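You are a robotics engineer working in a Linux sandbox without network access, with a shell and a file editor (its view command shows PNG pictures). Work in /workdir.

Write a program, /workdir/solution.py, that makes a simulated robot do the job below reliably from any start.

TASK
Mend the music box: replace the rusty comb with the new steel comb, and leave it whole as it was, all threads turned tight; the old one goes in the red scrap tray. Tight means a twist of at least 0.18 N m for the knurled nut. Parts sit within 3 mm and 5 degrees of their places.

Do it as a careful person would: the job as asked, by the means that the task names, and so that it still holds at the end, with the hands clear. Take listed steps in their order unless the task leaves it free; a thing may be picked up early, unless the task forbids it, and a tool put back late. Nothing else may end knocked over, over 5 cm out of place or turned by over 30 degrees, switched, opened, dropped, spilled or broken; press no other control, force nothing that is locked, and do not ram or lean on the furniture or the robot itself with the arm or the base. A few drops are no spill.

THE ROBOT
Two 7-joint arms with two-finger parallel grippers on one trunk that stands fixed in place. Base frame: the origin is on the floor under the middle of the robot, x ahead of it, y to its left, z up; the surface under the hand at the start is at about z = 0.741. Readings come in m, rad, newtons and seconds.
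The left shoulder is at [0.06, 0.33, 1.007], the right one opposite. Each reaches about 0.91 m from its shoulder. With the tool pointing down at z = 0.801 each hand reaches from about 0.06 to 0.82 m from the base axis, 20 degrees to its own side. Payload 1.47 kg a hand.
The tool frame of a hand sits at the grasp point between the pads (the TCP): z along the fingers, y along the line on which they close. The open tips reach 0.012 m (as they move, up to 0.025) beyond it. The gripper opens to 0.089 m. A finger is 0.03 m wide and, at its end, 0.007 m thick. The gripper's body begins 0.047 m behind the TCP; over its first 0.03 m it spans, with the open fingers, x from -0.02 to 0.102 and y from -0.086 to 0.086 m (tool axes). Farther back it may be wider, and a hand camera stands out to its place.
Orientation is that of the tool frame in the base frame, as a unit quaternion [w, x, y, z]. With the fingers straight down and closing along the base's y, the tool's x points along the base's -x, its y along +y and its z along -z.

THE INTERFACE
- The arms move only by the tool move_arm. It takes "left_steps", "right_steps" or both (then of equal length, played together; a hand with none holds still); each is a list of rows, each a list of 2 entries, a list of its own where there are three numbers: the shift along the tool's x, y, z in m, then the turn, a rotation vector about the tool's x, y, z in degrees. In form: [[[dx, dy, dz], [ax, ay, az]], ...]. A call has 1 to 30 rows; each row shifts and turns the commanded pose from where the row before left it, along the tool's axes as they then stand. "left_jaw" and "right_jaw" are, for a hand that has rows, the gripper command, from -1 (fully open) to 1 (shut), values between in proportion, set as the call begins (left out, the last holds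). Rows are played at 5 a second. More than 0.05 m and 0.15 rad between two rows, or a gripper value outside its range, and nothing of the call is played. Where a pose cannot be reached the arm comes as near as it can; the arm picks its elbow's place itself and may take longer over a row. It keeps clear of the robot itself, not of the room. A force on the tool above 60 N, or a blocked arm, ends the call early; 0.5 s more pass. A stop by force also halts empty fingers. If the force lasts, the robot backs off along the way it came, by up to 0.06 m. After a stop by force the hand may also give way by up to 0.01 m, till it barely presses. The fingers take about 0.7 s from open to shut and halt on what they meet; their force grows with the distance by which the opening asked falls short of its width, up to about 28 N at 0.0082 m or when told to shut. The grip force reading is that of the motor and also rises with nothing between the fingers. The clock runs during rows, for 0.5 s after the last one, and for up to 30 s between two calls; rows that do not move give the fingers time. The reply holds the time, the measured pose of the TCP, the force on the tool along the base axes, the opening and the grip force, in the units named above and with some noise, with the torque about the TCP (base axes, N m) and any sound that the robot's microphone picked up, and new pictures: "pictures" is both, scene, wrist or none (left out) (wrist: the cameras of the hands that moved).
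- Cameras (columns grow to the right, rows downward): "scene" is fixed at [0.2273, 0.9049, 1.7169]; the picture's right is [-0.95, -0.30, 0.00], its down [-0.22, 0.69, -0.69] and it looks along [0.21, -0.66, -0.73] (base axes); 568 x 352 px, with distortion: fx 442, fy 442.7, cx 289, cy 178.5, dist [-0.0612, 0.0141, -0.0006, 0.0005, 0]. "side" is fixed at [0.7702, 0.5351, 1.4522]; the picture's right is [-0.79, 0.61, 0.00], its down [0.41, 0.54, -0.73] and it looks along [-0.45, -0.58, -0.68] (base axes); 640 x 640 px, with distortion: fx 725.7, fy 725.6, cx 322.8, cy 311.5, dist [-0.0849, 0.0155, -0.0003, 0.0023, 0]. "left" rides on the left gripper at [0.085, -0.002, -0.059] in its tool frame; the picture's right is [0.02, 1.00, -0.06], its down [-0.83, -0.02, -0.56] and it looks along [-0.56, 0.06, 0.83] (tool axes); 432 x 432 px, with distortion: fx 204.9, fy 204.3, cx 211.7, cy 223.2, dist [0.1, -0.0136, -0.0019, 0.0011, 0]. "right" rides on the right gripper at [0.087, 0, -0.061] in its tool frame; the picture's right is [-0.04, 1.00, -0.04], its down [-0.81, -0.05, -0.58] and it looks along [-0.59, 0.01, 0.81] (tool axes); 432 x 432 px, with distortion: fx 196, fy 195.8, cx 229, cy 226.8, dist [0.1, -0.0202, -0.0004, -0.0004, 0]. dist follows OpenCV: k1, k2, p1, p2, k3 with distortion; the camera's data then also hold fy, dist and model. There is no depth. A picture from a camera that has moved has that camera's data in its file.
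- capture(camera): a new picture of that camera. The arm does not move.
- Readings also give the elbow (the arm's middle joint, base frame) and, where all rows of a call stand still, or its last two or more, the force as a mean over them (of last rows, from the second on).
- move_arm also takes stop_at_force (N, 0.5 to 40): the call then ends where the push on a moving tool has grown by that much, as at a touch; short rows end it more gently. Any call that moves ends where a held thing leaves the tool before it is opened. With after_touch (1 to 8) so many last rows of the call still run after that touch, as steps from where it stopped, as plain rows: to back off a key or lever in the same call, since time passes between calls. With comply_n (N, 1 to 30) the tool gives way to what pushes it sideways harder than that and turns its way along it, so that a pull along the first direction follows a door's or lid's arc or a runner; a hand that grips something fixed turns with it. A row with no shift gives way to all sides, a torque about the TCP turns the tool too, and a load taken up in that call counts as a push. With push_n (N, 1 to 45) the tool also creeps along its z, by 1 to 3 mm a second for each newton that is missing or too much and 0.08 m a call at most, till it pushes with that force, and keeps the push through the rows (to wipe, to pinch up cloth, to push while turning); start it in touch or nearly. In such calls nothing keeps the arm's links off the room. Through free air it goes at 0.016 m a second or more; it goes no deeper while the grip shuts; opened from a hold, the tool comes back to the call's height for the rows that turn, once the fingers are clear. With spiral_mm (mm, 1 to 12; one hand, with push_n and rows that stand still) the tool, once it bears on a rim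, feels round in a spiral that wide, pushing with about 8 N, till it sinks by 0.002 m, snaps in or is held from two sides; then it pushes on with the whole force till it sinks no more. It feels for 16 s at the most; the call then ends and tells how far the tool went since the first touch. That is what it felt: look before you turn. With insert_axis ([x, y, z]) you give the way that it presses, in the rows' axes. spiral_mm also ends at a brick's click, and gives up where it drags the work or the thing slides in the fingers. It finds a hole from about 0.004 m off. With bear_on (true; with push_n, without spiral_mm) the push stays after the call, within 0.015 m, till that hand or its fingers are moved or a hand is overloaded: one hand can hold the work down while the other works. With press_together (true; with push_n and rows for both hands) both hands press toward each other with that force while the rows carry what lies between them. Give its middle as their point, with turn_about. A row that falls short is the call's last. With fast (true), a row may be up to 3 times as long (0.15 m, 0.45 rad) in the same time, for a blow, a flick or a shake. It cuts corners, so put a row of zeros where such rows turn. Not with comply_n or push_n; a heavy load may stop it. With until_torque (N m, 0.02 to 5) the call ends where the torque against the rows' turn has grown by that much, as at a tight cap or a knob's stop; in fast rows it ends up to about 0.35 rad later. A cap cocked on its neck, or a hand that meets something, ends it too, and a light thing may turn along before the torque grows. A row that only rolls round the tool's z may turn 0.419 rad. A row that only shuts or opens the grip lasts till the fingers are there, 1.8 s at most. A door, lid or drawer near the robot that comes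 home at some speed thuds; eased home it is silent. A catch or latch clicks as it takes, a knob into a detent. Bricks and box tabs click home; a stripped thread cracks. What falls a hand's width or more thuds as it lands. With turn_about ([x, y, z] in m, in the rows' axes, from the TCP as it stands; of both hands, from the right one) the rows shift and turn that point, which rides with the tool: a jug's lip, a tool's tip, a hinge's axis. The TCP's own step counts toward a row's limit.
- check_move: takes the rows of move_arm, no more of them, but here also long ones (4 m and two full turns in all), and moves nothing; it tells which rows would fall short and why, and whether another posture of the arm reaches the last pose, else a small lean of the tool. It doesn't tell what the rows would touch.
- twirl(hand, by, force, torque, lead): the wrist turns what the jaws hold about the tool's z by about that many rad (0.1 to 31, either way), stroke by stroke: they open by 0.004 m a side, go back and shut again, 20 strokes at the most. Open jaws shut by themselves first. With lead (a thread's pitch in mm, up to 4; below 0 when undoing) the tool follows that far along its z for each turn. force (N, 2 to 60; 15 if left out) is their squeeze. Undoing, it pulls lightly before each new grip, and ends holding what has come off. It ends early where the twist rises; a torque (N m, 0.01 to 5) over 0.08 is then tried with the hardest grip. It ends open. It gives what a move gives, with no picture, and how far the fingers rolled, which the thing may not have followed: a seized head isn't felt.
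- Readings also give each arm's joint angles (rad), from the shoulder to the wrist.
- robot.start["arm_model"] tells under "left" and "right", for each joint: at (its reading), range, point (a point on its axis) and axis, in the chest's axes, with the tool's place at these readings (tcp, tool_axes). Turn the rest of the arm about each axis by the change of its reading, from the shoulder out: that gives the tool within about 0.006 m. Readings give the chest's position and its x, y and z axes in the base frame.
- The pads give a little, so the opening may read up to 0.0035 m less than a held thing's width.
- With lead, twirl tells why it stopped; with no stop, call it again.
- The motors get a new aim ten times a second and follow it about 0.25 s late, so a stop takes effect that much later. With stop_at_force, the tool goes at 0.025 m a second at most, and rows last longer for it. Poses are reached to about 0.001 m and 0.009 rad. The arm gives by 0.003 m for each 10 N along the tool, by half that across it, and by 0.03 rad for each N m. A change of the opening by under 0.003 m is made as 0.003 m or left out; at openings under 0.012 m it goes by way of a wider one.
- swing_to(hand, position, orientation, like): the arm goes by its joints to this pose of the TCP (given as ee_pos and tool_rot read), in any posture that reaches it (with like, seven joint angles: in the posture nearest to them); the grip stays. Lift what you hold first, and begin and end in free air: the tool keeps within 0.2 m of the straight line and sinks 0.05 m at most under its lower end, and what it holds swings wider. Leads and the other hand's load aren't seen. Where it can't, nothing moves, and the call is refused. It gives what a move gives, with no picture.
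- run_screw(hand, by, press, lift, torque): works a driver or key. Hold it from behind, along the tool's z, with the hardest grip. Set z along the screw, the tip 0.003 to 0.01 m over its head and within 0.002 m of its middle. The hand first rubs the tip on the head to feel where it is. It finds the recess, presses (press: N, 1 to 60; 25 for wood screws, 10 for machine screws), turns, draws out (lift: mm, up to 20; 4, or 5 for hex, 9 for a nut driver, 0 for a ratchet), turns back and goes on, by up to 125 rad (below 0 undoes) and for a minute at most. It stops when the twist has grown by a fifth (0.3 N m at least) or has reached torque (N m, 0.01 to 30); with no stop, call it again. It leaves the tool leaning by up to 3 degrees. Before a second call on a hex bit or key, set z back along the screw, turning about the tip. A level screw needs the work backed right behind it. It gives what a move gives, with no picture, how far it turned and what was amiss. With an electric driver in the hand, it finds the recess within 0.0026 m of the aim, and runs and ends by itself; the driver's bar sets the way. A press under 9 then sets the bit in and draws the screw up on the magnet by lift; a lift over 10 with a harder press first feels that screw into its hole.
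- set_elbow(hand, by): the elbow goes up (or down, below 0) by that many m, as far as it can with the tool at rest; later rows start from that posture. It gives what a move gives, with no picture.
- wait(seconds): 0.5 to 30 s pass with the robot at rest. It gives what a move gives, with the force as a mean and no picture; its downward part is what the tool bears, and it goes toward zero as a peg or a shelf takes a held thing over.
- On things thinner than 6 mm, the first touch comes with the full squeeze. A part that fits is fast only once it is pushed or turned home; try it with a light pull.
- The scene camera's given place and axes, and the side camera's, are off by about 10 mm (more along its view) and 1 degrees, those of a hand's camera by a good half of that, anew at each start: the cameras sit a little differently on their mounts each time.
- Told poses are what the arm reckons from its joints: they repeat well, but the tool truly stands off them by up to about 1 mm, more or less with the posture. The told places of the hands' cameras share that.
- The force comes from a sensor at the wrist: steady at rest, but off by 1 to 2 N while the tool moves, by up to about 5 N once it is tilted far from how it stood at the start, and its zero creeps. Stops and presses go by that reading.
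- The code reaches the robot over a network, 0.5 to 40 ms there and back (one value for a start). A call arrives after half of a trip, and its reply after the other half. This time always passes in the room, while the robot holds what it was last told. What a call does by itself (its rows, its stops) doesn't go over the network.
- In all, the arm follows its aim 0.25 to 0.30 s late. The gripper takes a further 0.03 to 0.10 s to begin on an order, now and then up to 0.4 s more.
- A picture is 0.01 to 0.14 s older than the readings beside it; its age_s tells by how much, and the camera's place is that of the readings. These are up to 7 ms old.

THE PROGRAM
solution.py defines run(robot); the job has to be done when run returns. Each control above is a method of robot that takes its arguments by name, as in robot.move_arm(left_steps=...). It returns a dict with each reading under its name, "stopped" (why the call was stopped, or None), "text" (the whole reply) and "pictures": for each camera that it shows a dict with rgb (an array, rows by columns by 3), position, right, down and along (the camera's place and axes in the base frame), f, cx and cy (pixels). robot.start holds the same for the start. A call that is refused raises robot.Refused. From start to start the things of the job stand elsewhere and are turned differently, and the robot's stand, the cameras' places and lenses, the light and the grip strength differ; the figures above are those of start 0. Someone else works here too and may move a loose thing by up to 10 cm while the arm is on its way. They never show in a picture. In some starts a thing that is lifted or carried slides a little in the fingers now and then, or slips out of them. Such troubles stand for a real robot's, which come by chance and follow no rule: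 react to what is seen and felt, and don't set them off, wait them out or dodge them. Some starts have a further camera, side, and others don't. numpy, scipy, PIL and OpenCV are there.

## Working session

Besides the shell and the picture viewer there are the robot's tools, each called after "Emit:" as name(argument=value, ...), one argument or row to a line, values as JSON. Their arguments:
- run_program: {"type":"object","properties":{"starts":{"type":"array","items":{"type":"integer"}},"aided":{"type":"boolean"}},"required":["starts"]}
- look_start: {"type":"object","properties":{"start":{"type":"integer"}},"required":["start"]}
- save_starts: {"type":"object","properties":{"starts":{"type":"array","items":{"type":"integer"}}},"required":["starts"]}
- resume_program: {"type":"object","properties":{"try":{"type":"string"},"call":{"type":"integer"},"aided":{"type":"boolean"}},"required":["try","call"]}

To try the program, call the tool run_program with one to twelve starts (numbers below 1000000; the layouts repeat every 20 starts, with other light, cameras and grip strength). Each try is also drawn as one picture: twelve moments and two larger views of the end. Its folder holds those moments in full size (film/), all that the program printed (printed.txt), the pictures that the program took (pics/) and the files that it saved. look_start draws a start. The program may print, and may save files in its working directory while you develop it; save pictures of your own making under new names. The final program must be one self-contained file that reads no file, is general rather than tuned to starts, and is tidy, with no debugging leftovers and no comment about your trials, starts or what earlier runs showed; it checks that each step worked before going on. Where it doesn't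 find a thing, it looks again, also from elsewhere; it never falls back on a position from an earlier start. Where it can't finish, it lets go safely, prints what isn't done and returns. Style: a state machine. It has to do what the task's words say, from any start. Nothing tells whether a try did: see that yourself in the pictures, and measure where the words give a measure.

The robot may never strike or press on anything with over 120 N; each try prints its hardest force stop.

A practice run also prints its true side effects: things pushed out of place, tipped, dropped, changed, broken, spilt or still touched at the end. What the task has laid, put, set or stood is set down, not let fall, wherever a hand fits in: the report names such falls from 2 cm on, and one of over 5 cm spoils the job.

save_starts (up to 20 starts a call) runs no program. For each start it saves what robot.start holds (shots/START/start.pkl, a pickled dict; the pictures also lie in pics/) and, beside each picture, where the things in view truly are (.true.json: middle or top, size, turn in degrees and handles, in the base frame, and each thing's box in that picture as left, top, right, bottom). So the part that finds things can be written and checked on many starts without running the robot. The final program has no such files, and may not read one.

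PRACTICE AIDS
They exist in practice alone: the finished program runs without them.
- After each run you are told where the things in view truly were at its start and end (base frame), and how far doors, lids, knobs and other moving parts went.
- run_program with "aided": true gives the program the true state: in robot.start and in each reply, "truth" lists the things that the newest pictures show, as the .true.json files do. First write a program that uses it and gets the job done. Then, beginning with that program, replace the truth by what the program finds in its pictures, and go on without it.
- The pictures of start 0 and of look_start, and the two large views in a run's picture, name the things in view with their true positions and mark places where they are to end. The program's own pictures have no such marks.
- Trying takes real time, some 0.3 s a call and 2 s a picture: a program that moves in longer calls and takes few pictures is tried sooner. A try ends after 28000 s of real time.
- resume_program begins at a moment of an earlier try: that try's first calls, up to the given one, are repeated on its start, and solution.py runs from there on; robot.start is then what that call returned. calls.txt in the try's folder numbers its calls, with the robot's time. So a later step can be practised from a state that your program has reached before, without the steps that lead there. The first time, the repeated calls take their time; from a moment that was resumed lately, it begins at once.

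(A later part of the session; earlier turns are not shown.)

```bash
cd /workdir && sed -n 420,1065p src/e_job.py
```

```text
        def possible(arm, aim):
            return (arm.reaches(aim) and arm.reaches(drawn_back(aim, 0.1)) and norm(aim[4:]) < 1.7
                    and self.lowest(aim, outer, points, 0.015) < aim[2])

        for skew in product((0, 0.5, -0.5), (0,), (0, 0.5, -0.5)):
            best = (np.inf, None)
            for grip, roll, x in product(grips, np.radians(range(0, 360, 30)) + self.setbacks, (0.44, 0.5)):
                if grip.cost > best[0]:
                    break
                apart = (self.grip.R[:, 2] - grip.pose.R[:, 2]) * giver.sign
                across = Rotation.align_vectors([[0, -1, 0]], [apart])[0].as_matrix()
                pose = Pose([x, 0, self.table + 0.18], turn(skew) @ turn([0, roll, 0]) @ across)
                aims = [(arm, arm.aim_at(pose @ hold)) for arm, hold in ((giver, self.grip), (taker, grip.pose))]
                cost = grip.cost + 2 * x + sum(0.05 * (arm.twist(aim) - np.pi) ** 2 + 0.3 * norm(aim[4:])
                                               for arm, aim in aims)
                if cost < best[0] and all(possible(*pair) for pair in aims):
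                    best = (cost, (pose, grip))
            if best[1]:
                return best[1]
        raise GiveUp(f"the {part.name} can't be turned over")

    def pusher(self, yaw, length):
        """The aim from which shut fingers push the part so far along a heading, or None if they find no room."""
        part, arm = self.part, self.arm
        points, outer = self.obstacles(part), corners(hand_solid(0))
        line = Pose.level(part.middle * [1, 1, 0], yaw)
        own = line.inside(part.points())
        for offset, quarter in product((0, 0.004, -0.004, 0.008, -0.008, 0.012, -0.012), (1, 3, 0, 2)):
            wide, thick = (0.015, 0.008) if quarter % 2 else (0.008, 0.015)
            ahead = own[np.abs(own[:, 1] - offset) < wide]
            tail = ahead[ahead[:, 0] < ahead[:, 0].min(initial=0) + 0.008]
            if not len(tail):
                continue
            start = line((tail[:, 0].min() - thick - 0.004, offset, part.middle[2] + FINGER_TIP))
            aim = arm.aim_at(Pose.level(start, yaw + quarter * np.pi / 2) @ Pose(R=DOWN))
            if not arm.reaches(aim):
                continue
            path = np.linspace(aim, aim + np.r_[heading(yaw) * length, 0, 0, 0], int(length / 0.016) + 2)
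            aim[2] = max(self.lowest(stage, outer, points, 0.002) for stage in path)
            if aim[2] - FINGER_TIP < tail[:, 2].max() - 0.004:
                return aim
        return None

    def push_plan(self):
        """The shortest push after which the part can be gripped: where the fingers start and end."""
        part = self.part
        own = part.points()
        wedged = self.sunk(own, part, 0.002).sum() + 3
        yaws = (self.box if part.round else part.pose).yaw + np.radians(range(0, 360, 45))
        for length in np.arange(0.03, 0.18, 0.01):
            yaws = [yaw for yaw in yaws if self.sunk(own + heading(yaw) * length, part, 0.002).sum() <= wedged]
            for yaw in yaws:
                free = self.choose_grip(part.pose.shifted(heading(yaw) * (length - 0.02)))
                aim = self.pusher(yaw, length) if free else None
                if aim is not None:
                    return aim, aim + np.r_[heading(yaw) * length, 0, 0, 0]
        self.setbacks += 3
        raise Setback(f"the {part.name} can't be reached")

    def pincer(self, arm):
        """The aim from which an arm's shut fingers press on its end of a long part, or None."""
        part, points = self.part, self.obstacles(self.part)
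        x, y, _ = axis = part.pose.R[:, 1] * np.sign(part.pose.R[1, 1])
        if part.round or y < 0.35 or np.hypot(x, y) < 0.9:
            return None
        end = Pose.level(part.pose(UP * part.height / 2) + arm.sign * axis * part.length / 2, np.arctan2(-x, y))
        slant = turn([-0.3 * arm.sign, 0, 0]) @ turn(UP * np.pi) @ DOWN
        edge, best = np.linspace([-0.012, 0, 0], [0.012, 0, 0], 25) - [0, 0.003 * arm.sign, 0], (0, None)
        for sag, offset, rise in product((0, 0.005), np.arange(-0.02, 0.021, 0.002), np.arange(-0.008, 0.005, 0.002)):
            tool = end @ Pose((offset, 0.013 * arm.sign, rise - 0.002), slant) @ Pose(-UP * FINGER_TIP)
            hold = (gap(part.pose, part.solid, end(edge + [offset, 0, rise])) == 0).sum()
            hold = min(hold, 12) - 300 * abs(rise - 0.001) - 50 * abs(offset) - 1000 * sag
            if hold > best[0] and self.clearance(tool.shifted(UP * sag), hand_solid(0), points) > 0.001:
                best = (hold, arm.aim_at(tool)) if arm.reaches(arm.aim_at(tool)) else best
        return best[1]

    def pinched_shift(self):
        """How far both hands carry the part between them to a bare place."""
        part, bench, points = self.held, self.bench, self.obstacles()
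        line = np.linspace(*(drawn_back(arm.aim, -FINGER_TIP)[:3] for arm in self.arms), 8)
        covered = np.r_[line, line + 0.03 * part.toothed * unit(part.pose.R[:, 0] * [1, 1, 0])]
        for spot in self.parking_spots(0.015):
            shift = spot + UP * 0.006 - line.mean(0)
            aims = [(arm, arm.aim + np.r_[shift, 0, 0, 0]) for arm in self.arms]
            if (bench.at(bench.room, covered + shift).min() > 0.02 and all(arm.reaches(aim) for arm, aim in aims)
                    and norm((points[::4] - shift - covered[:, None])[..., :2]).min() > 0.028
                    and all(self.clearance(tool_pose(aim), hand_solid(0), points) > 0.012 for _, aim in aims)):
                return shift
        raise Setback(f"there is no room for the {part.name}")


# ---------------------------------------------------------------- the job

TORQUE = 0.24       # N m, a margin above what counts as tight
LEAD = 1.1          # mm for each turn of a nut
THREAD = 0.008      # m that a nut runs down its stud
PATIENCE = 15       # setbacks in one step


class Job(Planner):
    """The state machine. Each state is a method that gives the name of the next one."""

    def __init__(self, robot):
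        super().__init__(robot)
        self.state = "survey"
        self.fitter = self.overview = self.reference = self.origin = None
        self.choice = self.opening = self.goal = None
        self.regrip = False

    def run(self):
        while self.state != "done":
            try:
                self.state = getattr(self, self.state)()
            except GiveUp as reason:
                print(reason)
                self.setbacks, self.state = PATIENCE, "give_up"
            except (Setback, self.arm.robot.Refused, ValueError, IndexError, cv2.error) as setback:
                print(f"{self.state}: {setback}")
                self.setbacks += 1
                if self.state == "give_up" and self.setbacks > PATIENCE + 6:
                    return
                self.state = "recover" if self.setbacks < PATIENCE else "give_up"

    # ---- finding the things

    def survey(self):
        for x, y, z in ((0.38, 0.2, 1.1), (0.46, 0.17, 1.15), (0.32, 0.26, 1.15)):
            for arm in self.arms:
                arm.follow([arm.upright([x, y * arm.sign, z], 0)], opening=0.089)
            views = [arm.look() for arm in self.arms]
            centre = np.array([0.45, 0, TABLE_GUESS])
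            self.box, self.scale, box_score = find_box(views, centre, (0.3, 0.5))
            self.tray, tray_score = find_tray(views, centre, (0.3, 0.6), [(self.box, BOX_SOLID * self.scale)])
            if box_score > 0.45 and tray_score > 0.42:
                self.tray.refit(views)
                self.bench = Bench(views, self.table, self.solids())
                self.overview = views
                return "calibrate"
        raise GiveUp("the music box or the scrap tray isn't in sight")

    def calibrate(self):
        self.arm = self.fitter = self.nearest_arm(self.box.p)
        self.rest(self.other(self.arm))
        self.measure_box(first=True)
        scale = self.scale
        nuts = [make_nut("left nut", scale, STUD_Y), make_nut("right nut", scale, -STUD_Y)]
        bar, old, new = make_bar(scale), make_comb("rusty comb", "rust", scale), make_comb("steel comb", "steel", scale)
        self.parts = [*nuts, bar, old, new]
        for part in (*nuts, bar, old):
            part.on_studs = True
        self.place_box(self.box)
        rise = self.touch(self.box((0, 0, NUT_SEAT * scale)), self.box.yaw + self.arm.sign * np.pi / 2)
        if abs(rise) > 0.027:
            self.arm.calibrated = False
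            raise Setback("the fingers didn't feel what the camera saw")
        self.arm.mount[:3] += self.arm.look().told.R.T @ UP * rise
        self.place_box(self.box.shifted(UP * rise))
        self.tray.pose.p[2] = self.table
        self.bench = Bench(self.overview, self.table, self.solids())
        new.pose, new.sure = self.spot_steel_comb(self.overview), False
        self.steps = [(nuts[0], ASIDE), (nuts[1], ASIDE), (bar, ASIDE), (old, TRAY),
                      (new, STUDS), (bar, STUDS), (nuts[0], STUDS), (nuts[1], STUDS)]
        return "begin_step"

    def begin_step(self):
        self.setbacks = 0
        if not self.steps:
            return "finish"
        print(f"{self.part.name} {self.place}")
        return "prepare"

    def prepare(self):
        """Measures the box afresh; its pictures will also show by their change where a part has fallen."""
        self.use(self.fitter)
        self.reference, self.origin = self.measure_box(), self.part.pose
        if self.place == TRAY:
            self.use(self.nearest_arm(self.tray.pose.p))
            self.measure_tray()
        return "locate" if self.part.sure else "search_table"

    def end_step(self):
        self.steps.pop(0)
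        return "begin_step"

    def search_box(self):
        """Looks for a fallen part by what has changed on and round the box."""
        part, origin = self.part, self.origin
        self.use(self.fitter)
        views = self.measure_box()
        changes = [Change(view, self.table + PLATE_TOP, self.solids(part), earlier)
                   for view, earlier in zip(views, self.reference)]
        gone = np.mean([change.scores(part.body, origin([part.body.middle]), origin.R[None])[0] for change in changes])
        fit = part.round and self.spot_on_stud(part, views)
        if fit or gone < -0.1 and not part.round:
            part.pose, part.sure = fit.pose if fit else origin, True
            return "found"
        for change in changes:
            change.ignore(origin, part.solid)
        hunt = self.hunt(part, changes, self.box.p, 0.35)
        for point in [hunt.pose(part.body.middle)] * bool(hunt.edges > 0.03) + [part.middle]:
            self.use(self.nearest_arm(point))
            if self.inspect(part, point, changes if norm(point - self.box.p) < 0.27 else ()):
                return "found"
        return "search_table"

    def search_table(self):
        """Looks for the part round where it was last, then farther out."""
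        part = self.part
        last = part.middle * [1, 1, 0] + UP * self.table
        for dx, dy, height in ((0, 0, 0.17), (0, 0, 0.22), (-0.1, 0, 0.2), (0, 0.15, 0.2), (0, -0.15, 0.2),
                               (0.12, 0, 0.2), (0, 0.3, 0.2), (0, -0.3, 0.2)):
            centre = last + [dx, dy, 0]
            self.use(self.nearest_arm(centre))
            view = self.look_down(centre, height, self.arm.aim[3] + (height > 0.21))
            fit = self.spot_level(part, view, centre)
            if fit and not part.fallen:
                part.pose, part.sure, part.on_studs = fit.pose, True, False
                return "prepare"
            lead = fit or self.hunt(part, [self.oddities(view, part)], centre, 0.14)
            likely = fit or lead.cover > 0.2 and part.shows_in(lead, [view], self.solids(part))
            if likely and self.inspect(part, lead.pose(part.body.middle)):
                return "found"
        part.fallen = True
        self.setbacks += 4
        raise Setback(f"the {part.name} isn't in sight")

    def found(self):
        """Decides what to do with a part that has turned up."""
        part = self.part
        offset = (self.box @ part.seat).inside(part.pose.p)
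        level = part.pose.tilt < 0.05
        part.on_studs = level and norm(offset[:2]) < 0.004 and offset[2] < 0.01
        part.fallen = not part.on_studs and not (level and part.pose.p[2] < self.table + 0.002)
        if self.place == TRAY and self.tray.holds(part):
            return "end_step"
        free = not part.fallen and self.clearance(part.pose, part.solid, self.obstacles(part)) > 0.025
        return "end_step" if self.place == ASIDE and free else "locate"

    def locate(self):
        """Chooses a grip, and looks closely on the way to it."""
        part = self.part
        plan = self.choose_grip(part.pose)
        if plan is None:
            part.sure, part.fallen = False, True
            pinchable = part.middle[2] > self.table + 0.03 and all(self.pincer(arm) is not None for arm in self.arms)
            return "pinch" if pinchable and self.setbacks % 4 < 3 else "push"
        arm, self.choice, self.opening = plan
        if not self.choice.upright and not self.other(arm).calibrated:
            self.use(self.other(arm))
        self.use(arm)
        if part.on_studs and self.witness is not arm:
            self.measure_box()
        aim = arm.aim_at(part.pose @ self.choice.pose)
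        views = [] if part.on_studs or part.fallen else [self.look_down(part.pose.p, 0.14, aim[3])]
        self.travel(self.hover(aim, self.opening), opening=self.opening)
        if part.on_studs:
            self.check_box()
        elif not part.fallen:
            fit = Fit([*views, arm.look()], part.shape, part.pose, part.slack(0.005, 0.002), (0.004, 0.002, 0.0015),
                      self.solids(part))
            if not part.borne_out(fit) or fit.holes < 0.55:
                part.sure = False
                raise Setback(f"the {part.name} isn't where it was")
            part.pose = fit.pose
        return "grasp"

    def push(self):
        """Slides a part that lies where the fingers can't get round it."""
        part = self.part
        self.use(self.nearest_arm(part.middle))
        start, end = self.push_plan()
        self.travel(self.hover(start, 0), opening=0)
        if self.arm.feel(start, 3, 0.003):
            self.arm.follow([raised(self.arm.aim, 0.002)])
        self.arm.feel(np.r_[end[:2], self.arm.aim[2:]], 4, 0.003)
        raise Setback(f"the {part.name} had to be slid clear")

    def pinch(self):
        """Lifts a long part out of a gap in the box between both hands, and lays it on the table."""
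        part, (left, right) = self.part, self.arms
        self.rest(self.arm)
        for arm in self.arms:
            self.arm, aim = arm, self.pincer(arm)
            self.travel(self.hover(aim, 0), opening=0)
            if arm.feel(aim, 3, 0.003):
                arm.follow([raised(arm.aim, 0.0015)])
        together(self.arms, np.zeros(3), push_n=12, press_together=True)
< truncated lines 288-317 >
...], fit.pose.R), slack, (0.002, 0.0015))
        self.grip = fit.pose.inverse() @ view.tool
        return True

    def grasp(self):
        part, arm = self.part, self.arm
        aim = arm.aim_at(part.pose @ self.choice.pose)
        arm.settle(self.hover(aim, self.opening))
        part.sure = False
        if arm.feel(aim, 5, 0.004):
            if norm(arm.aim[:3] - aim[:3]) > 0.0025:
                part.fallen = not part.on_studs
                raise Setback(f"the fingers met something on the way to the {part.name}")
            arm.follow([raised(arm.aim, 0.001)])
        if part.round and part.on_studs:
            return "unscrew"
        arm.pause(4, opening=0)
        if not self.holding(arm, self.choice):
            raise Setback(f"the {part.name} isn't between the fingers")
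        self.take(part, self.choice.pose if part.fallen else part.pose.inverse() @ arm.tool)
        self.regrip = part.fallen
        if not (part.on_studs or part.fallen or self.measure_grip()):
            self.held = None
            raise Setback(f"the {part.name} doesn't sit right in the fingers")
        return "lift"

    def unscrew(self):
        """Undoes the nut till a light pull lifts it; the fingers follow it up only so far that they keep their hold."""
        nut, arm = self.part, self.arm
        lowest = (self.box @ nut.seat).p[2] + nut.grip_height + FINGER_TIP
        rolled = self.loosen()
        for _ in range(12):
            height = np.clip(arm.aim[2], lowest - 0.001, lowest + 0.004)
            if height != arm.aim[2]:
                arm.follow([raised(arm.aim, height - arm.aim[2])], step=0.002)
            rolled += arm.twirl(-11 if rolled < 20 else -5, lead=-LEAD)
            if "nothing" in arm.stopped:
                break
            if "come off" in arm.stopped or (arm.stopped or rolled > 25) and self.comes_up():
                self.take(nut, self.choice.pose)
                self.regrip = False
                return "lift"
        raise Setback(f"the {nut.name} didn't come off")

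    def loosen(self):
        """Turns the nut with the hardest grip, ever more briskly, till it runs lightly; gives the last turn."""
        arm = self.arm
        for attempt in range(8):
            stroke = arm.turned(2) - arm.aim[3]
            arm.pause(4, opening=0)
            arm.roll(arm.turned(2), 0.4 if attempt else 0.14)
            light = abs(arm.read("ft_torque")[2]) < 0.07 and stroke > 1
            arm.pause(4, opening=self.opening)
            if light:
                break
            arm.roll(arm.turned(-2 - 0.1 * attempt))
        return stroke

    def comes_up(self):
        arm = self.arm
        seated = arm.aim
        arm.pause(4, opening=0)
        resting = arm.force()
        if not arm.feel(raised(seated, 0.006), 7, 0.001) and resting[2] - arm.force()[2] < 3.5:
            return True
        arm.follow([seated], step=0.002)
        arm.pause(3, opening=self.opening)
        return False

    def lift(self):
        part, arm = self.part, self.arm
        start = arm.aim
        top = raised(start, max(self.floor([start])[0] + 0.003 - start[2], 0.015))
        for _ in range(5):
            if not arm.feel(top, 12, 0.003):
                part.on_studs = part.tight = False
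                return "carry"
            top[:2] += self.ease(np.zeros(3))
        arm.feel(np.r_[arm.aim[:2], start[2:]], 15)
        self.held = None
        raise Setback(f"the {part.name} sticks")

    def ease(self, resting):
        """Gives way to the sideways force on the tool; gives the shift."""
        shift = np.clip((self.arm.force() - resting)[:2] * 0.0003, -0.001, 0.001)
        self.arm.follow([self.arm.aim + np.r_[shift, 0, 0, 0, 0]])
        return shift

    def hand_over(self):
        """Passes a part that lay on its side or back to the other hand, which takes it from above."""
        part, giver, taker = self.part, self.arm, self.other(self.arm)
        pose, grip = self.meeting(taker)
        offer = giver.aim_at(pose @ self.grip)
        self.travel(np.r_[giver.aim[:2], offer[2], giver.aim[3:]])
        self.travel(offer)
        pose, views = self.held_pose, []
        for back in (0.1, 0.04):
            taker.glide([drawn_back(taker.aim_at(pose @ grip.pose), back)], opening=grip.width + 0.014)
            views.append(taker.look())
        fit = Fit(views, part.shape, pose, [0.002] * 3 + [0.02] * 3, (0.005, 0.003, 0.0015),
                  [(giver.tool, hand_solid(giver.opening + 0.002))])
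        if not part.borne_out(fit):
            self.rest(taker)
            self.lay_down()
            raise Setback(f"the {part.name} isn't seen in the other hand")
        aim = taker.aim_at(fit.pose @ grip.pose)
        taker.settle(drawn_back(aim, 0.025))
        taker.feel(aim, 4)
        taker.pause(4, opening=0)
        if not self.holding(taker, grip):
            raise Setback(f"the other hand didn't get the {part.name}")
        self.arm, self.choice = taker, grip
        self.take(part, grip.pose)
        giver.pause(3, opening=giver.opening + 0.01)
        self.rest(giver)
        self.travel(taker.upright(aim[:3], aim[3]))
        return "carry"

    # ---- bringing it to its place

    def carry(self):
        part, arm = self.part, self.arm
        if not self.choice.upright:
            return "hand_over"
        seen = not self.regrip and self.measure_grip()
        self.goal = None
        if self.place == STUDS and seen or self.place == TRAY and not (self.regrip and arm.wound):
            self.goal = self.final_pose(arm, self.grip)
        if self.goal is None:
            self.goal, state, height = self.parking_pose(), "set_aside", 0.016
        elif self.place == TRAY:
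            state, height = "scrap", TRAY_RIM + 0.012
        else:
            state, height = "put_on", STUD_TIP * self.scale - part.seat.p[2] + 0.013
        aim = raised(arm.aim_at(self.goal @ self.grip), height)
        if state == "put_on":
            aim[:3] -= heading(aim[3]) * (0.03 + heading(aim[3]) @ (aim[:3] - self.box.p))
        self.travel(*self.low_route(aim))
        return state

    def shun_goal(self, reason):
        self.bench.room[norm((self.bench.grid - self.goal.p)[..., :2]) < 0.05] = 0
        raise Setback(reason)

    def set_down(self):
        """Lowers the part to the goal till it touches, and lets go."""
        part, arm = self.held, self.arm
        level = self.goal.tilt < 0.05 and self.measure_grip()
        above, aim = arm.aim, arm.aim_at(self.goal @ self.grip)
        touched = arm.feel(np.r_[aim[:2], self.table + FINGER_TIP - 0.005, aim[3:]], 3, 0.0015)
        if not touched or arm.tool.p[2] > aim[2] + 0.01 and level and self.setbacks < 4:
            arm.follow([above], step=0.005)
            self.shun_goal(f"the {part.name} found no level place")
        part.pose = Pose.level([*self.held_pose.p[:2], self.goal(corners(part.solid))[..., 2].min()], self.goal.yaw)
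        self.let_go()

    def lay_down(self):
        """Lays the held part on a bare place, however it sits in the fingers."""
        part, arm, points = self.held, self.arm, self.obstacles()
        spots = [spot for size in (0.09, 0.05) for spot in self.parking_spots(size)
                 if norm((points - spot)[:, :2]).min() > size + 0.02]
        aims = [arm.upright([*spot[:2], self.table + FINGER_TIP], arm.aim[3]) for spot in (*spots, arm.aim)]
        aim = next(filter(arm.reaches, aims), aims[-1])
        self.travel(raised(aim, 0.13))
        arm.feel(aim, 3, 0.003)
        part.pose, part.sure, part.fallen = self.held_pose, False, True
        self.let_go()

    def let_go(self):
        arm = self.arm
        arm.pause(3, opening=self.choice.width + 0.01)
        self.held = None
        arm.glide([raised(arm.aim, 0.05)], 0.008)

    def lies_there(self, part, view):
        fit = Fit([view], part.shape, part.pose, part.slack(0.003, 0), (0.004, 0.002), self.solids(part))
        part.sure = part.borne_out(fit)
        part.fallen = not part.sure
        if part.sure:
            part.pose = fit.pose
        return part.sure

    def goal_is_bare(self, view):
        grid = level_grid(self.goal.p, 0.15, 0.002)
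        rgb, valid = view.flatten(grid, self.solids() + self.load(view))
        valid &= ~self.bench.at(self.bench.beyond, grid)
        colour = tint(rgb)
        odd = valid & (norm(colour - np.median(colour[valid | ~valid.any()], 0)) > 0.14)
        odd = cv2.morphologyEx(np.uint8(odd), cv2.MORPH_OPEN, disc(2))
        return odd[gap(self.goal, self.held.solid, grid) < 0.025].sum() < 30

    def set_aside(self):
        if self.setbacks < 4 and not self.goal_is_bare(self.arm.look()):
            self.shun_goal(f"something lies where the {self.part.name} was to go")
        self.set_down()
        if not self.lies_there(self.part, self.arm.look()):
            raise Setback(f"the {self.part.name} doesn't lie as it was put")
        if self.place != ASIDE:
            raise Setback(f"the {self.part.name} has to be gripped afresh")
        return "end_step"

    def scrap(self):
        part, above, known, view = self.part, self.arm.aim, self.tray.pose, self.arm.look()
        rim = Fit([view], self.tray.shape, known, [0.003, 0.003, 0, 0, 0, 0.03], (0.004, 0.002),
                  [(self.box, BOX_SOLID * self.scale)] + self.load(view))
        if self.setbacks or rim.edges < 0.45 or not rim.pose.near(known, 0.004, 0.06):
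            self.measure_tray()
            if not self.tray.pose.near(known, 0.008, 0.1):
                raise Setback("the tray has been moved")
            self.travel(above)
        self.set_down()
        self.lies_there(part, self.arm.look())
        if not self.lies_there(part, self.measure_tray()) or not self.tray.holds(part):
            part.sure, part.fallen = False, True
            raise Setback(f"the {part.name} isn't in the tray")
        return "end_step"

    def put_on(self):
        """Threads the part onto the studs, feeling for them if it lands on their tips."""
        part, arm = self.part, self.arm
        self.check_box()
        self.regrip = True
        tips = STUD_TIP * self.scale - part.seat.p[2]
        arm.glide([raised(arm.aim_at(self.goal @ self.grip), tips + 0.013)], 0.012)
        if not self.measure_grip():
            raise Setback(f"the {part.name} doesn't sit right in the fingers")
        home = arm.aim_at(self.goal @ self.grip)
        arm.settle(raised(home, tips + 0.004))
        resting, height = arm.force(), np.inf
        for _ in range(6):
            arm.feel(np.r_[arm.aim[:2], home[2] - 0.004, home[3:]], 6, 0.0015)
            if arm.tool.p[2] - home[2] > tips - 0.0045:
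                self.measure_grip()
            before, height = height, self.held_pose.p[2] - self.goal.p[2]
            if height < (tips - 0.0045 if part.round else 0.008 if height > before - 0.0005 else 0.0025):
                part.on_studs, part.sure, part.pose = True, True, self.box @ part.seat
                self.ease(resting)
                if part.round:
                    return "tighten"
                self.let_go()
                return "check_seat"
            if height > tips - 0.0045 and not self.grope(resting):
                break
            self.ease(resting)
        arm.follow([np.r_[arm.aim[:2], home[2] + tips + 0.014, home[3:]]], step=0.003)
        raise Setback(f"the {part.name} won't go onto the studs")

    def grope(self, resting):
        """Slides the part round on the studs' tips under a light push; gives True once it sinks."""
        arm = self.arm
        pressed, level = raised(arm.aim, -0.0025), arm.tool.p[2]
        for radius, count in ((0, 1), (0.0012, 6), (0.0024, 10)):
            for offset in circle(0, 0, 0, radius, count)[:, :3]:
                arm.follow([pressed + np.r_[offset, 0, 0, 0]], step=0.001)
                if arm.force()[2] - resting[2] < 2.5 and arm.tool.p[2] < level - 0.0012:
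                    return True
        return False

    def tighten(self):
        """Runs the nut down till it takes the torque, with the fingertips clear of the bar."""
        nut, arm = self.part, self.arm
        x, y, _ = self.held_pose.p
        arm.pause(3, opening=nut.width + 0.01)
        self.held = None
        on_bar = nut.pose.p[2] + FINGER_TIP
        rolled, verdict = 0, ""
        while rolled < 55 and not verdict:
            left = max(THREAD * self.scale - rolled * LEAD / (2000 * np.pi), 0)
            aim = np.r_[x, y, on_bar + nut.grip_height + left, arm.aim[3], 0, 0]
            if not rolled or norm(arm.aim[:3] - aim[:3]) > 0.002:
                arm.settle(aim)
            rolled += 0.5 + arm.twirl(14, lead=LEAD if left else 0.1, torque=TORQUE)
            verdict = arm.stopped if arm.aim[2] > on_bar + 0.001 else ""
        slipped = re.search(r"slip, at about ([\d.]+)", verdict)
        nut.tight = "rose to the torque" in verdict or bool(slipped and float(slipped[1]) > 0.21)
        arm.glide([raised(arm.aim, 0.04)], 0.008)
        return "check_seat"

    def check_seat(self):
        """Feels whether the part is all the way down; a cocked nut takes the torque too, but stands proud."""
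        part = self.part
        rise = self.touch(part.pose((0, 0, part.height)), self.box.yaw + self.arm.sign * np.pi / 2)
        if abs(rise) > 0.0025 or part.round and not part.tight:
            part.tight, part.sure = False, part.round and -0.0025 < rise < 0.01
            raise Setback(f"the {part.name} isn't fast on its seat")
        return "end_step"

    # ---- trouble, and the end

    def recover(self):
        arm, idle = self.arm, self.other(self.arm)
        idle.pause(3, opening=min(idle.opening + 0.01, 0.089))
        self.rest(idle)
        arm.pause(2)
        if self.held and self.holding(arm, self.choice):
            self.regrip |= arm.wound
            return "carry"
        if self.held:
            lost, self.held = self.held, None
            lost.pose, lost.sure, lost.on_studs, lost.fallen = self.held_pose, False, False, True
        else:
            arm.pause(3, opening=max(arm.opening, min(arm.opening + 0.008, self.opening or 0)))
        self.withdraw(arm)
        if self.setbacks > 2:
            self.rest(arm)
        if not self.steps:
            return "survey"
        if self.part.tight:
            return "check_seat"
        if self.part.sure:
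            return "prepare"
        return "search_box" if self.part.fallen or self.part.on_studs else "search_table"

    def finish(self):
        for arm in self.arms:
            self.rest(arm)
        print("The music box is mended.")
        return "done"

    def give_up(self):
        print("Not done:", ", ".join(f"{part.name} {place}" for part, place in self.steps) or "the whole job")
        if self.held:
            self.lay_down()
        for arm in self.arms if self.bench else ():
            self.rest(arm)
        return "done"


def run(robot):
    Job(robot).run()
```

Emit:
run_program(
  starts=[246,247,248,249,250,251,252,253,254,255,256,257],
)

```text
start 246: the program ran to its end; ended at 1534 s after 420 calls; force stops 0; side effects: none; picture: runs/043_start246/film.png
truly, at the start (base frame, m): cylinder music box middle [0.313, 0.06, 0.772], turned -91.0 degrees; steel comb middle [0.498, 0.06, 0.736], turned -15.0 degrees; brass clamp bar middle [0.284, 0.06, 0.798], turned -91.0 degrees; knurled nut middle [0.284, 0.093, 0.81], turned -91.0 degrees; knurled nut middle [0.283, 0.027, 0.811], turned 157.0 degrees; rusty comb middle [0.3, 0.06, 0.788], turned -91.0 degrees; red scrap tray top [0.401, -0.296, 0.734], turned -102.0 degrees; red scrap tray middle [0.401, -0.296, 0.742], turned -102.0 degrees; leaflet middle [0.719, 0.0, 0.863], turned -103.0 degrees
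truly, at the end (base frame, m): cylinder music box middle [0.312, 0.06, 0.772], turned -91.0 degrees; steel comb middle [0.299, 0.06, 0.788], turned -92.0 degrees; brass clamp bar middle [0.283, 0.061, 0.798], turned -91.0 degrees; knurled nut middle [0.284, 0.093, 0.81], turned -70.0 degrees; knurled nut middle [0.283, 0.027, 0.81], turned -5.0 degrees; rusty comb middle [0.405, -0.298, 0.74], turned -102.0 degrees; red scrap tray top [0.401, -0.296, 0.734], turned -102.0 degrees; red scrap tray middle [0.401, -0.296, 0.742], turned -102.0 degrees
left nut aside
right nut aside
clamp bar aside
rusty comb into the tray
steel comb onto the studs
clamp bar onto the studs
left nut onto the studs
right nut onto the studs
The music box is mended.

start 247: the program ran to its end; ended at 1345 s after 385 calls; force stops 0; side effects: none; picture: runs/043_start247/film.png
truly, at the start (base frame, m): cylinder music box middle [0.442, 0.107, 0.785], turned -69.0 degrees; steel comb middle [0.596, 0.231, 0.746], turned -72.0 degrees; brass clamp bar middle [0.413, 0.096, 0.812], turned -69.0 degrees; knurled nut middle [0.4, 0.129, 0.826], turned 131.0 degrees; knurled nut middle [0.425, 0.063, 0.824], turned -69.0 degrees; rusty comb middle [0.428, 0.102, 0.801], turned -69.0 degrees; red scrap tray top [0.55, -0.194, 0.744], turned -97.0 degrees; red scrap tray middle [0.55, -0.194, 0.75], turned -97.0 degrees
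truly, at the end (base frame, m): cylinder music box middle [0.441, 0.107, 0.785], turned -70.0 degrees; steel comb middle [0.429, 0.101, 0.801], turned -70.0 degrees; brass clamp bar middle [0.413, 0.095, 0.812], turned -70.0 degrees; knurled nut middle [0.4, 0.129, 0.824], turned -106.0 degrees; knurled nut middle [0.424, 0.063, 0.824], turned -57.0 degrees; rusty comb middle [0.553, -0.195, 0.75], turned -97.0 degrees; red scrap tray top [0.55, -0.194, 0.744], turned -97.0 degrees; red scrap tray middle [0.55, -0.194, 0.75], turned -97.0 degrees
left nut aside
right nut aside
clamp bar aside
rusty comb into the tray
steel comb onto the studs
clamp bar onto the studs
left nut onto the studs
right nut onto the studs
The music box is mended.

start 248: the program ran to its end; ended at 1727 s after 452 calls; force stops 0; side effects: none; picture: runs/043_start248/film.png
truly, at the start (base frame, m): cylinder music box middle [0.417, 0.135, 0.793], turned -94.0 degrees; steel comb middle [0.592, 0.121, 0.754], turned 56.0 degrees; brass clamp bar middle [0.386, 0.137, 0.821], turned -94.0 degrees; knurled nut middle [0.388, 0.173, 0.834], turned -94.0 degrees; knurled nut middle [0.383, 0.102, 0.835], turned 70.0 degrees; rusty comb middle [0.403, 0.136, 0.81], turned -94.0 degrees; red scrap tray top [0.477, -0.158, 0.751], turned -106.0 degrees; red scrap tray middle [0.477, -0.158, 0.758], turned -106.0 degrees; leaflet middle [0.801, 0.075, 0.876], turned -91.0 degrees
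truly, at the end (base frame, m): cylinder music box middle [0.416, 0.136, 0.793], turned -94.0 degrees; steel comb middle [0.402, 0.137, 0.81], turned -94.0 degrees; brass clamp bar middle [0.386, 0.138, 0.82], turned -94.0 degrees; knurled nut middle [0.387, 0.174, 0.834], turned 10.0 degrees; knurled nut middle [0.382, 0.103, 0.834], turned -176.0 degrees; rusty comb middle [0.481, -0.159, 0.758], turned -107.0 degrees; red scrap tray top [0.477, -0.158, 0.751], turned -106.0 degrees; grooved post middle [0.401, -0.716, 0.792], turned -88.0 degrees; grooved post middle [0.476, -0.714, 0.792], turned -93.0 degrees; red scrap tray middle [0.477, -0.158, 0.758], turned -106.0 degrees
left nut aside
right nut aside
clamp bar aside
rusty comb into the tray
steel comb onto the studs
grasp: the steel comb isn't between the fingers
clamp bar onto the studs
left nut onto the studs
right nut onto the studs
The music box is mended.

start 249: the program ran to its end; ended at 1383 s after 402 calls; force stops 0; side effects: none; picture: runs/043_start249/film.png
truly, at the start (base frame, m): cylinder music box middle [0.555, -0.046, 0.782], turned -95.0 degrees; steel comb middle [0.458, 0.195, 0.742], turned -134.0 degrees; brass clamp bar middle [0.523, -0.043, 0.809], turned -95.0 degrees; knurled nut middle [0.526, -0.007, 0.824], turned -81.0 degrees; knurled nut middle [0.52, -0.079, 0.823], turned -95.0 degrees; rusty comb middle [0.54, -0.045, 0.798], turned -95.0 degrees; red scrap tray top [0.46, -0.305, 0.739], turned -85.0 degrees; red scrap tray middle [0.46, -0.305, 0.746], turned -85.0 degrees; leaflet middle [0.818, 0.061, 0.874], turned -87.0 degrees
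truly, at the end (base frame, m): cylinder music box middle [0.555, -0.046, 0.782], turned -95.0 degrees; steel comb middle [0.54, -0.045, 0.798], turned -95.0 degrees; brass clamp bar middle [0.523, -0.043, 0.809], turned -95.0 degrees; knurled nut middle [0.526, -0.007, 0.823], turned -95.0 degrees; knurled nut middle [0.52, -0.079, 0.823], turned 63.0 degrees; rusty comb middle [0.466, -0.305, 0.746], turned -85.0 degrees; red scrap tray top [0.46, -0.305, 0.739], turned -85.0 degrees; red scrap tray middle [0.46, -0.305, 0.746], turned -85.0 degrees
left nut aside
right nut aside
clamp bar aside
rusty comb into the tray
steel comb onto the studs
clamp bar onto the studs
left nut onto the studs
right nut onto the studs
The music box is mended.

start 250: the program ran to its end; ended at 1440 s after 404 calls; force stops 0; side effects: none; picture: runs/043_start250/film.png
truly, at the start (base frame, m): cylinder music box middle [0.562, -0.005, 0.775], turned -88.0 degrees; steel comb middle [0.606, 0.284, 0.739], turned -92.0 degrees; brass clamp bar middle [0.533, -0.006, 0.801], turned -88.0 degrees; knurled nut middle [0.532, 0.027, 0.813], turned -1.0 degrees; knurled nut middle [0.535, -0.039, 0.813], turned -88.0 degrees; rusty comb middle [0.549, -0.006, 0.79], turned -88.0 degrees; red scrap tray top [0.521, -0.295, 0.737], turned -84.0 degrees; red scrap tray middle [0.521, -0.295, 0.745], turned -84.0 degrees
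truly, at the end (base frame, m): cylinder music box middle [0.56, -0.005, 0.775], turned -88.0 degrees; steel comb middle [0.547, -0.006, 0.79], turned -87.0 degrees; brass clamp bar middle [0.531, -0.006, 0.801], turned -88.0 degrees; knurled nut middle [0.53, 0.027, 0.813], turned -91.0 degrees; knurled nut middle [0.532, -0.039, 0.813], turned 89.0 degrees; rusty comb middle [0.527, -0.296, 0.743], turned -84.0 degrees; red scrap tray top [0.522, -0.295, 0.737], turned -84.0 degrees; red scrap tray middle [0.522, -0.295, 0.745], turned -84.0 degrees
left nut aside
right nut aside
clamp bar aside
rusty comb into the tray
steel comb onto the studs
clamp bar onto the studs
left nut onto the studs
right nut onto the studs
The music box is mended.

start 251: the program ran to its end; ended at 1562 s after 407 calls; force stops 0; side effects: none; picture: runs/043_start251/film.png
truly, at the start (base frame, m): cylinder music box middle [0.552, -0.121, 0.785], turned -138.0 degrees; steel comb middle [0.457, 0.284, 0.746], turned 121.0 degrees; brass clamp bar middle [0.531, -0.098, 0.812], turned -138.0 degrees; knurled nut middle [0.557, -0.074, 0.825], turned -138.0 degrees; knurled nut middle [0.505, -0.122, 0.826], turned 74.0 degrees; rusty comb middle [0.543, -0.11, 0.801], turned -138.0 degrees; red scrap tray top [0.58, -0.355, 0.744], turned -90.0 degrees; red scrap tray middle [0.58, -0.355, 0.751], turned -90.0 degrees
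truly, at the end (base frame, m): cylinder music box middle [0.552, -0.12, 0.785], turned -138.0 degrees; steel comb middle [0.542, -0.11, 0.801], turned -138.0 degrees; brass clamp bar middle [0.531, -0.098, 0.812], turned -138.0 degrees; knurled nut middle [0.557, -0.074, 0.824], turned 10.0 degrees; knurled nut middle [0.505, -0.121, 0.824], turned 45.0 degrees; rusty comb middle [0.585, -0.356, 0.75], turned -90.0 degrees; red scrap tray top [0.58, -0.355, 0.744], turned -90.0 degrees; red scrap tray middle [0.58, -0.355, 0.751], turned -90.0 degrees; black key middle [0.457, 0.697, 0.753], turned -87.0 degrees
left nut aside
right nut aside
clamp bar aside
rusty comb into the tray
steel comb onto the studs
clamp bar onto the studs
left nut onto the studs
right nut onto the studs
The music box is mended.

start 252: the program ran to its end; ended at 1363 s after 379 calls; force stops 0; side effects: none; picture: runs/043_start252/film.png
truly, at the start (base frame, m): cylinder music box middle [0.57, 0.13, 0.783], turned -111.0 degrees; steel comb middle [0.606, 0.398, 0.745], turned -59.0 degrees; brass clamp bar middle [0.541, 0.14, 0.81], turned -111.0 degrees; knurled nut middle [0.553, 0.173, 0.824], turned -136.0 degrees; knurled nut middle [0.529, 0.108, 0.825], turned -102.0 degrees; rusty comb middle [0.556, 0.135, 0.799], turned -111.0 degrees; red scrap tray top [0.549, -0.157, 0.743], turned -88.0 degrees; red scrap tray middle [0.549, -0.157, 0.749], turned -88.0 degrees
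truly, at the end (base frame, m): cylinder music box middle [0.569, 0.13, 0.783], turned -111.0 degrees; steel comb middle [0.556, 0.135, 0.799], turned -111.0 degrees; brass clamp bar middle [0.54, 0.141, 0.81], turned -111.0 degrees; knurled nut middle [0.553, 0.173, 0.823], turned -91.0 degrees; knurled nut middle [0.528, 0.108, 0.823], turned -79.0 degrees; rusty comb middle [0.555, -0.158, 0.749], turned -89.0 degrees; red scrap tray top [0.549, -0.157, 0.743], turned -88.0 degrees; grooved post middle [0.43, -0.716, 0.781], turned -92.0 degrees; grooved post middle [0.505, -0.72, 0.781], turned -97.0 degrees
left nut aside
right nut aside
clamp bar aside
rusty comb into the tray
steel comb onto the studs
clamp bar onto the studs
left nut onto the studs
right nut onto the studs
The music box is mended.

start 253: the program ran to its end; ended at 1516 s after 435 calls; force stops 0; side effects: none; picture: runs/043_start253/film.png
truly, at the start (base frame, m): cylinder music box middle [0.503, 0.115, 0.775], turned -117.0 degrees; steel comb middle [0.632, 0.353, 0.737], turned -45.0 degrees; brass clamp bar middle [0.476, 0.129, 0.8], turned -117.0 degrees; knurled nut middle [0.491, 0.159, 0.814], turned -162.0 degrees; knurled nut middle [0.461, 0.099, 0.813], turned -7.0 degrees; rusty comb middle [0.49, 0.122, 0.79], turned -117.0 degrees; red scrap tray top [0.546, -0.217, 0.735], turned -101.0 degrees; red scrap tray middle [0.546, -0.217, 0.742], turned -101.0 degrees
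truly, at the end (base frame, m): cylinder music box middle [0.501, 0.117, 0.775], turned -117.0 degrees; steel comb middle [0.489, 0.123, 0.79], turned -117.0 degrees; brass clamp bar middle [0.474, 0.13, 0.8], turned -117.0 degrees; knurled nut middle [0.489, 0.16, 0.813], turned 133.0 degrees; knurled nut middle [0.459, 0.1, 0.813], turned -75.0 degrees; rusty comb middle [0.551, -0.219, 0.741], turned -102.0 degrees; red scrap tray top [0.546, -0.217, 0.735], turned -101.0 degrees; red scrap tray middle [0.546, -0.217, 0.742], turned -101.0 degrees
left nut aside
set_aside: the left nut found no level place
right nut aside
clamp bar aside
rusty comb into the tray
steel comb onto the studs
clamp bar onto the studs
left nut onto the studs
right nut onto the studs
locate: the right nut isn't where it was
The music box is mended.

start 254: the program ran to its end; ended at 1555 s after 469 calls; force stops 0; side effects: none; picture: runs/043_start254/film.png
truly, at the start (base frame, m): cylinder music box middle [0.459, -0.033, 0.781], turned -105.0 degrees; steel comb middle [0.401, 0.21, 0.742], turned 25.0 degrees; brass clamp bar middle [0.43, -0.025, 0.808], turned -105.0 degrees; knurled nut middle [0.439, 0.009, 0.821], turned 138.0 degrees; knurled nut middle [0.42, -0.059, 0.822], turned 0.0 degrees; rusty comb middle [0.446, -0.029, 0.797], turned -105.0 degrees; red scrap tray top [0.564, -0.272, 0.74], turned -88.0 degrees; red scrap tray middle [0.564, -0.272, 0.747], turned -88.0 degrees
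truly, at the end (base frame, m): cylinder music box middle [0.459, -0.032, 0.781], turned -105.0 degrees; steel comb middle [0.446, -0.029, 0.797], turned -105.0 degrees; brass clamp bar middle [0.429, -0.025, 0.808], turned -106.0 degrees; knurled nut middle [0.438, 0.01, 0.82], turned -94.0 degrees; knurled nut middle [0.42, -0.058, 0.82], turned -79.0 degrees; rusty comb middle [0.57, -0.273, 0.746], turned -89.0 degrees; red scrap tray top [0.564, -0.272, 0.74], turned -88.0 degrees; red scrap tray middle [0.564, -0.272, 0.747], turned -88.0 degrees
left nut aside
right nut aside
clamp bar aside
rusty comb into the tray
steel comb onto the studs
locate: the steel comb isn't where it was
carry: stopped in row 22 (left hand): the held thing left the tool; the commanded pose is now the measured one
set_aside: the steel comb has to be gripped afresh
clamp bar onto the studs
left nut onto the studs
right nut onto the studs
The music box is mended.

start 255: the program ran to its end; ended at 1624 s after 435 calls; force stops 0; side effects: none; picture: runs/043_start255/film.png
truly, at the start (base frame, m): cylinder music box middle [0.464, -0.072, 0.776], turned -114.0 degrees; steel comb middle [0.563, 0.163, 0.74], turned 88.0 degrees; brass clamp bar middle [0.438, -0.06, 0.8], turned -114.0 degrees; knurled nut middle [0.452, -0.031, 0.812], turned -114.0 degrees; knurled nut middle [0.425, -0.089, 0.813], turned 3.0 degrees; rusty comb middle [0.452, -0.066, 0.79], turned -114.0 degrees; red scrap tray top [0.424, -0.332, 0.738], turned -91.0 degrees; red scrap tray middle [0.424, -0.332, 0.745], turned -91.0 degrees; leaflet middle [0.758, -0.108, 0.877], turned -105.0 degrees
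truly, at the end (base frame, m): cylinder music box middle [0.463, -0.072, 0.776], turned -114.0 degrees; steel comb middle [0.452, -0.066, 0.79], turned -114.0 degrees; brass clamp bar middle [0.437, -0.061, 0.8], turned -114.0 degrees; knurled nut middle [0.45, -0.031, 0.812], turned -40.0 degrees; knurled nut middle [0.424, -0.09, 0.812], turned -106.0 degrees; rusty comb middle [0.429, -0.331, 0.744], turned -92.0 degrees; red scrap tray top [0.425, -0.332, 0.738], turned -91.0 degrees; red scrap tray middle [0.425, -0.332, 0.745], turned -91.0 degrees
left nut aside
right nut aside
clamp bar aside
rusty comb into the tray
steel comb onto the studs
clamp bar onto the studs
left nut onto the studs
right nut onto the studs
locate: the right nut isn't where it was
The music box is mended.

start 256: the program ran to its end; ended at 1387 s after 421 calls; force stops 0; side effects: none; picture: runs/043_start256/film.png
truly, at the start (base frame, m): cylinder music box middle [0.592, 0.078, 0.794], turned -89.0 degrees; steel comb middle [0.652, 0.294, 0.754], turned 50.0 degrees; brass clamp bar middle [0.56, 0.077, 0.822], turned -89.0 degrees; knurled nut middle [0.56, 0.114, 0.836], turned -22.0 degrees; knurled nut middle [0.561, 0.041, 0.836], turned -31.0 degrees; rusty comb middle [0.577, 0.078, 0.811], turned -89.0 degrees; red scrap tray top [0.511, -0.26, 0.752], turned -82.0 degrees; red scrap tray middle [0.511, -0.26, 0.76], turned -82.0 degrees
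truly, at the end (base frame, m): cylinder music box middle [0.591, 0.078, 0.794], turned -89.0 degrees; steel comb middle [0.578, 0.078, 0.811], turned -90.0 degrees; brass clamp bar middle [0.56, 0.078, 0.822], turned -90.0 degrees; knurled nut middle [0.559, 0.114, 0.835], turned -41.0 degrees; knurled nut middle [0.56, 0.042, 0.835], turned -52.0 degrees; rusty comb middle [0.518, -0.259, 0.759], turned -81.0 degrees; red scrap tray top [0.511, -0.26, 0.752], turned -82.0 degrees; red scrap tray middle [0.511, -0.26, 0.76], turned -82.0 degrees; grooved post middle [0.369, -0.782, 0.791], turned -95.0 degrees
left nut aside
right nut aside
clamp bar aside
rusty comb into the tray
steel comb onto the studs
clamp bar onto the studs
left nut onto the studs
right nut onto the studs
put_on: the right nut doesn't sit right in the fingers
set_aside: the right nut has to be gripped afresh
The music box is mended.

start 257: the program ran to its end; ended at 1299 s after 379 calls; force stops 0; side effects: none; picture: runs/043_start257/film.png
truly, at the start (base frame, m): cylinder music box middle [0.549, -0.006, 0.788], turned -103.0 degrees; steel comb middle [0.418, 0.234, 0.748], turned 173.0 degrees; brass clamp bar middle [0.518, 0.001, 0.815], turned -103.0 degrees; knurled nut middle [0.526, 0.036, 0.828], turned -103.0 degrees; knurled nut middle [0.51, -0.034, 0.828], turned -103.0 degrees; rusty comb middle [0.535, -0.002, 0.804], turned -103.0 degrees; red scrap tray top [0.567, -0.266, 0.746], turned -74.0 degrees; red scrap tray middle [0.567, -0.266, 0.752], turned -74.0 degrees
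truly, at the end (base frame, m): cylinder music box middle [0.549, -0.005, 0.788], turned -103.0 degrees; steel comb middle [0.535, -0.001, 0.804], turned -102.0 degrees; brass clamp bar middle [0.518, 0.001, 0.815], turned -103.0 degrees; knurled nut middle [0.526, 0.037, 0.828], turned -112.0 degrees; knurled nut middle [0.51, -0.033, 0.828], turned -119.0 degrees; rusty comb middle [0.572, -0.264, 0.752], turned -74.0 degrees; red scrap tray top [0.567, -0.266, 0.746], turned -74.0 degrees; red scrap tray middle [0.567, -0.266, 0.752], turned -74.0 degrees
left nut aside
right nut aside
clamp bar aside
rusty comb into the tray
steel comb onto the studs
clamp bar onto the studs
left nut onto the studs
right nut onto the studs
The music box is mended.
```

View /workdir/runs/043_start254/film.png

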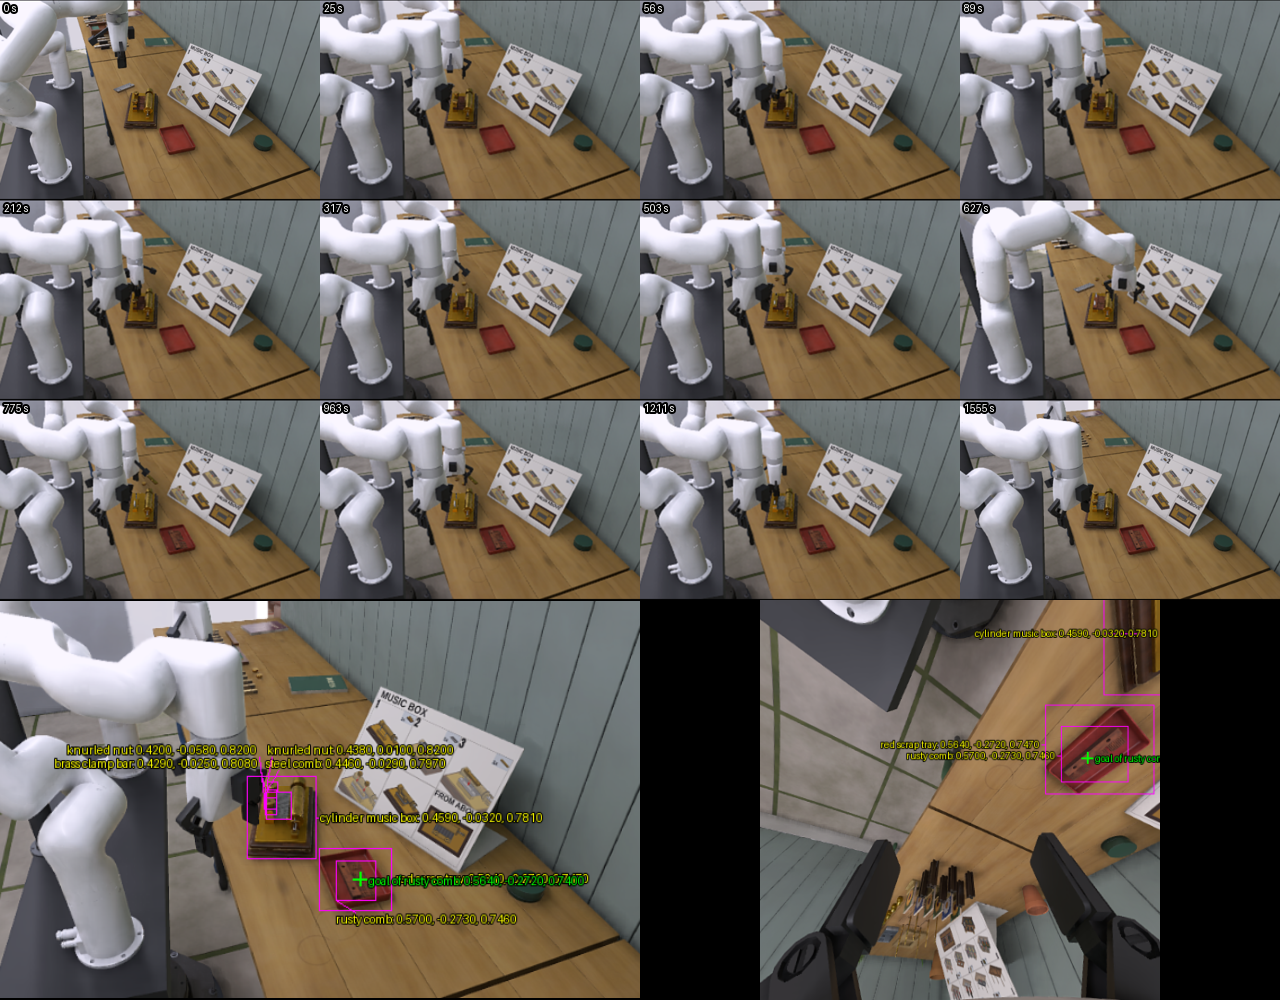

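```bash
cd /workdir && for d in runs/042_* runs/043_*; do cmp -s $d/solution.py solution.py || echo "differs $d"; done; grep -l "is mended" runs/04[23]_*/printed.txt | wc -l; grep -H ":" runs/04[23]_*/printed.txt | cut -c1-150; ls runs/041_start224 | head; echo; echo "torque stops in the logged run of the same code:"; for d in runs/041_*; do echo -n "$d rose=$(cat $d/*.txt | grep -c 'rose to the torque') slip=$(cat $d/*.txt | grep -c 'slip, at about'); "; done; echo; grep -n "#" solution.py | grep -v "# ----" | cut -c1-160
```

```text
24
runs/042_start237/printed.txt:lift: stopped in row 10 (left hand): the held thing left the tool; the commanded pose is now the measured one
runs/042_start240/printed.txt:carry: stopped in row 8 (left hand): the held thing left the tool; the commanded pose is now the measured one
runs/042_start240/printed.txt:grasp: the left nut isn't between the fingers
runs/042_start245/printed.txt:put_on: the steel comb doesn't sit right in the fingers
runs/042_start245/printed.txt:set_aside: the steel comb has to be gripped afresh
runs/042_start245/printed.txt:set_aside: the clamp bar has to be gripped afresh
runs/043_start248/printed.txt:grasp: the steel comb isn't between the fingers
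runs/043_start253/printed.txt:set_aside: the left nut found no level place
runs/043_start253/printed.txt:locate: the right nut isn't where it was
runs/043_start254/printed.txt:locate: the steel comb isn't where it was
runs/043_start254/printed.txt:carry: stopped in row 22 (left hand): the held thing left the tool; the commanded pose is now the measured one
runs/043_start254/printed.txt:set_aside: the steel comb has to be gripped afresh
runs/043_start255/printed.txt:locate: the right nut isn't where it was
runs/043_start256/printed.txt:put_on: the right nut doesn't sit right in the fingers
runs/043_start256/printed.txt:set_aside: the right nut has to be gripped afresh
__pycache__
calls.txt
film
film.png
log.txt
pics
printed.txt
prog_used.py
saves.pkl00
saves.pkl01

torque stops in the logged run of the same code:
runs/041_start215 rose=2 slip=0; runs/041_start219 rose=2 slip=0; runs/041_start224 rose=2 slip=0; runs/041_start225 rose=2 slip=0; runs/041_start226 rose=2 slip=0; runs/041_start227 rose=2 slip=0; runs/041_start228 rose=2 slip=0; runs/041_start229 rose=2 slip=0; runs/041_start230 rose=2 slip=0; runs/041_start231 rose=2 slip=0; runs/041_start232 rose=2 slip=0; runs/041_start233 rose=2 slip=0; 
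127:# Metres, for a box of nominal size; box and parts share one scale, measured at the start.
128:# The box's frame is on the table midway between the studs, x toward the cylinder.
129:# A part's frame is at the middle of its underside (the comb's: of its spine), y along it.
706:# An aim is the tool's x, y, z, its yaw, and its lean from straight down (a turn about x and y).
1673:TORQUE = 0.24       # N m, a margin above what counts as tight
1674:LEAD = 1.1          # mm for each turn of a nut
1675:THREAD = 0.008      # m that a nut runs down its stud
1676:PATIENCE = 15       # setbacks in one step
```

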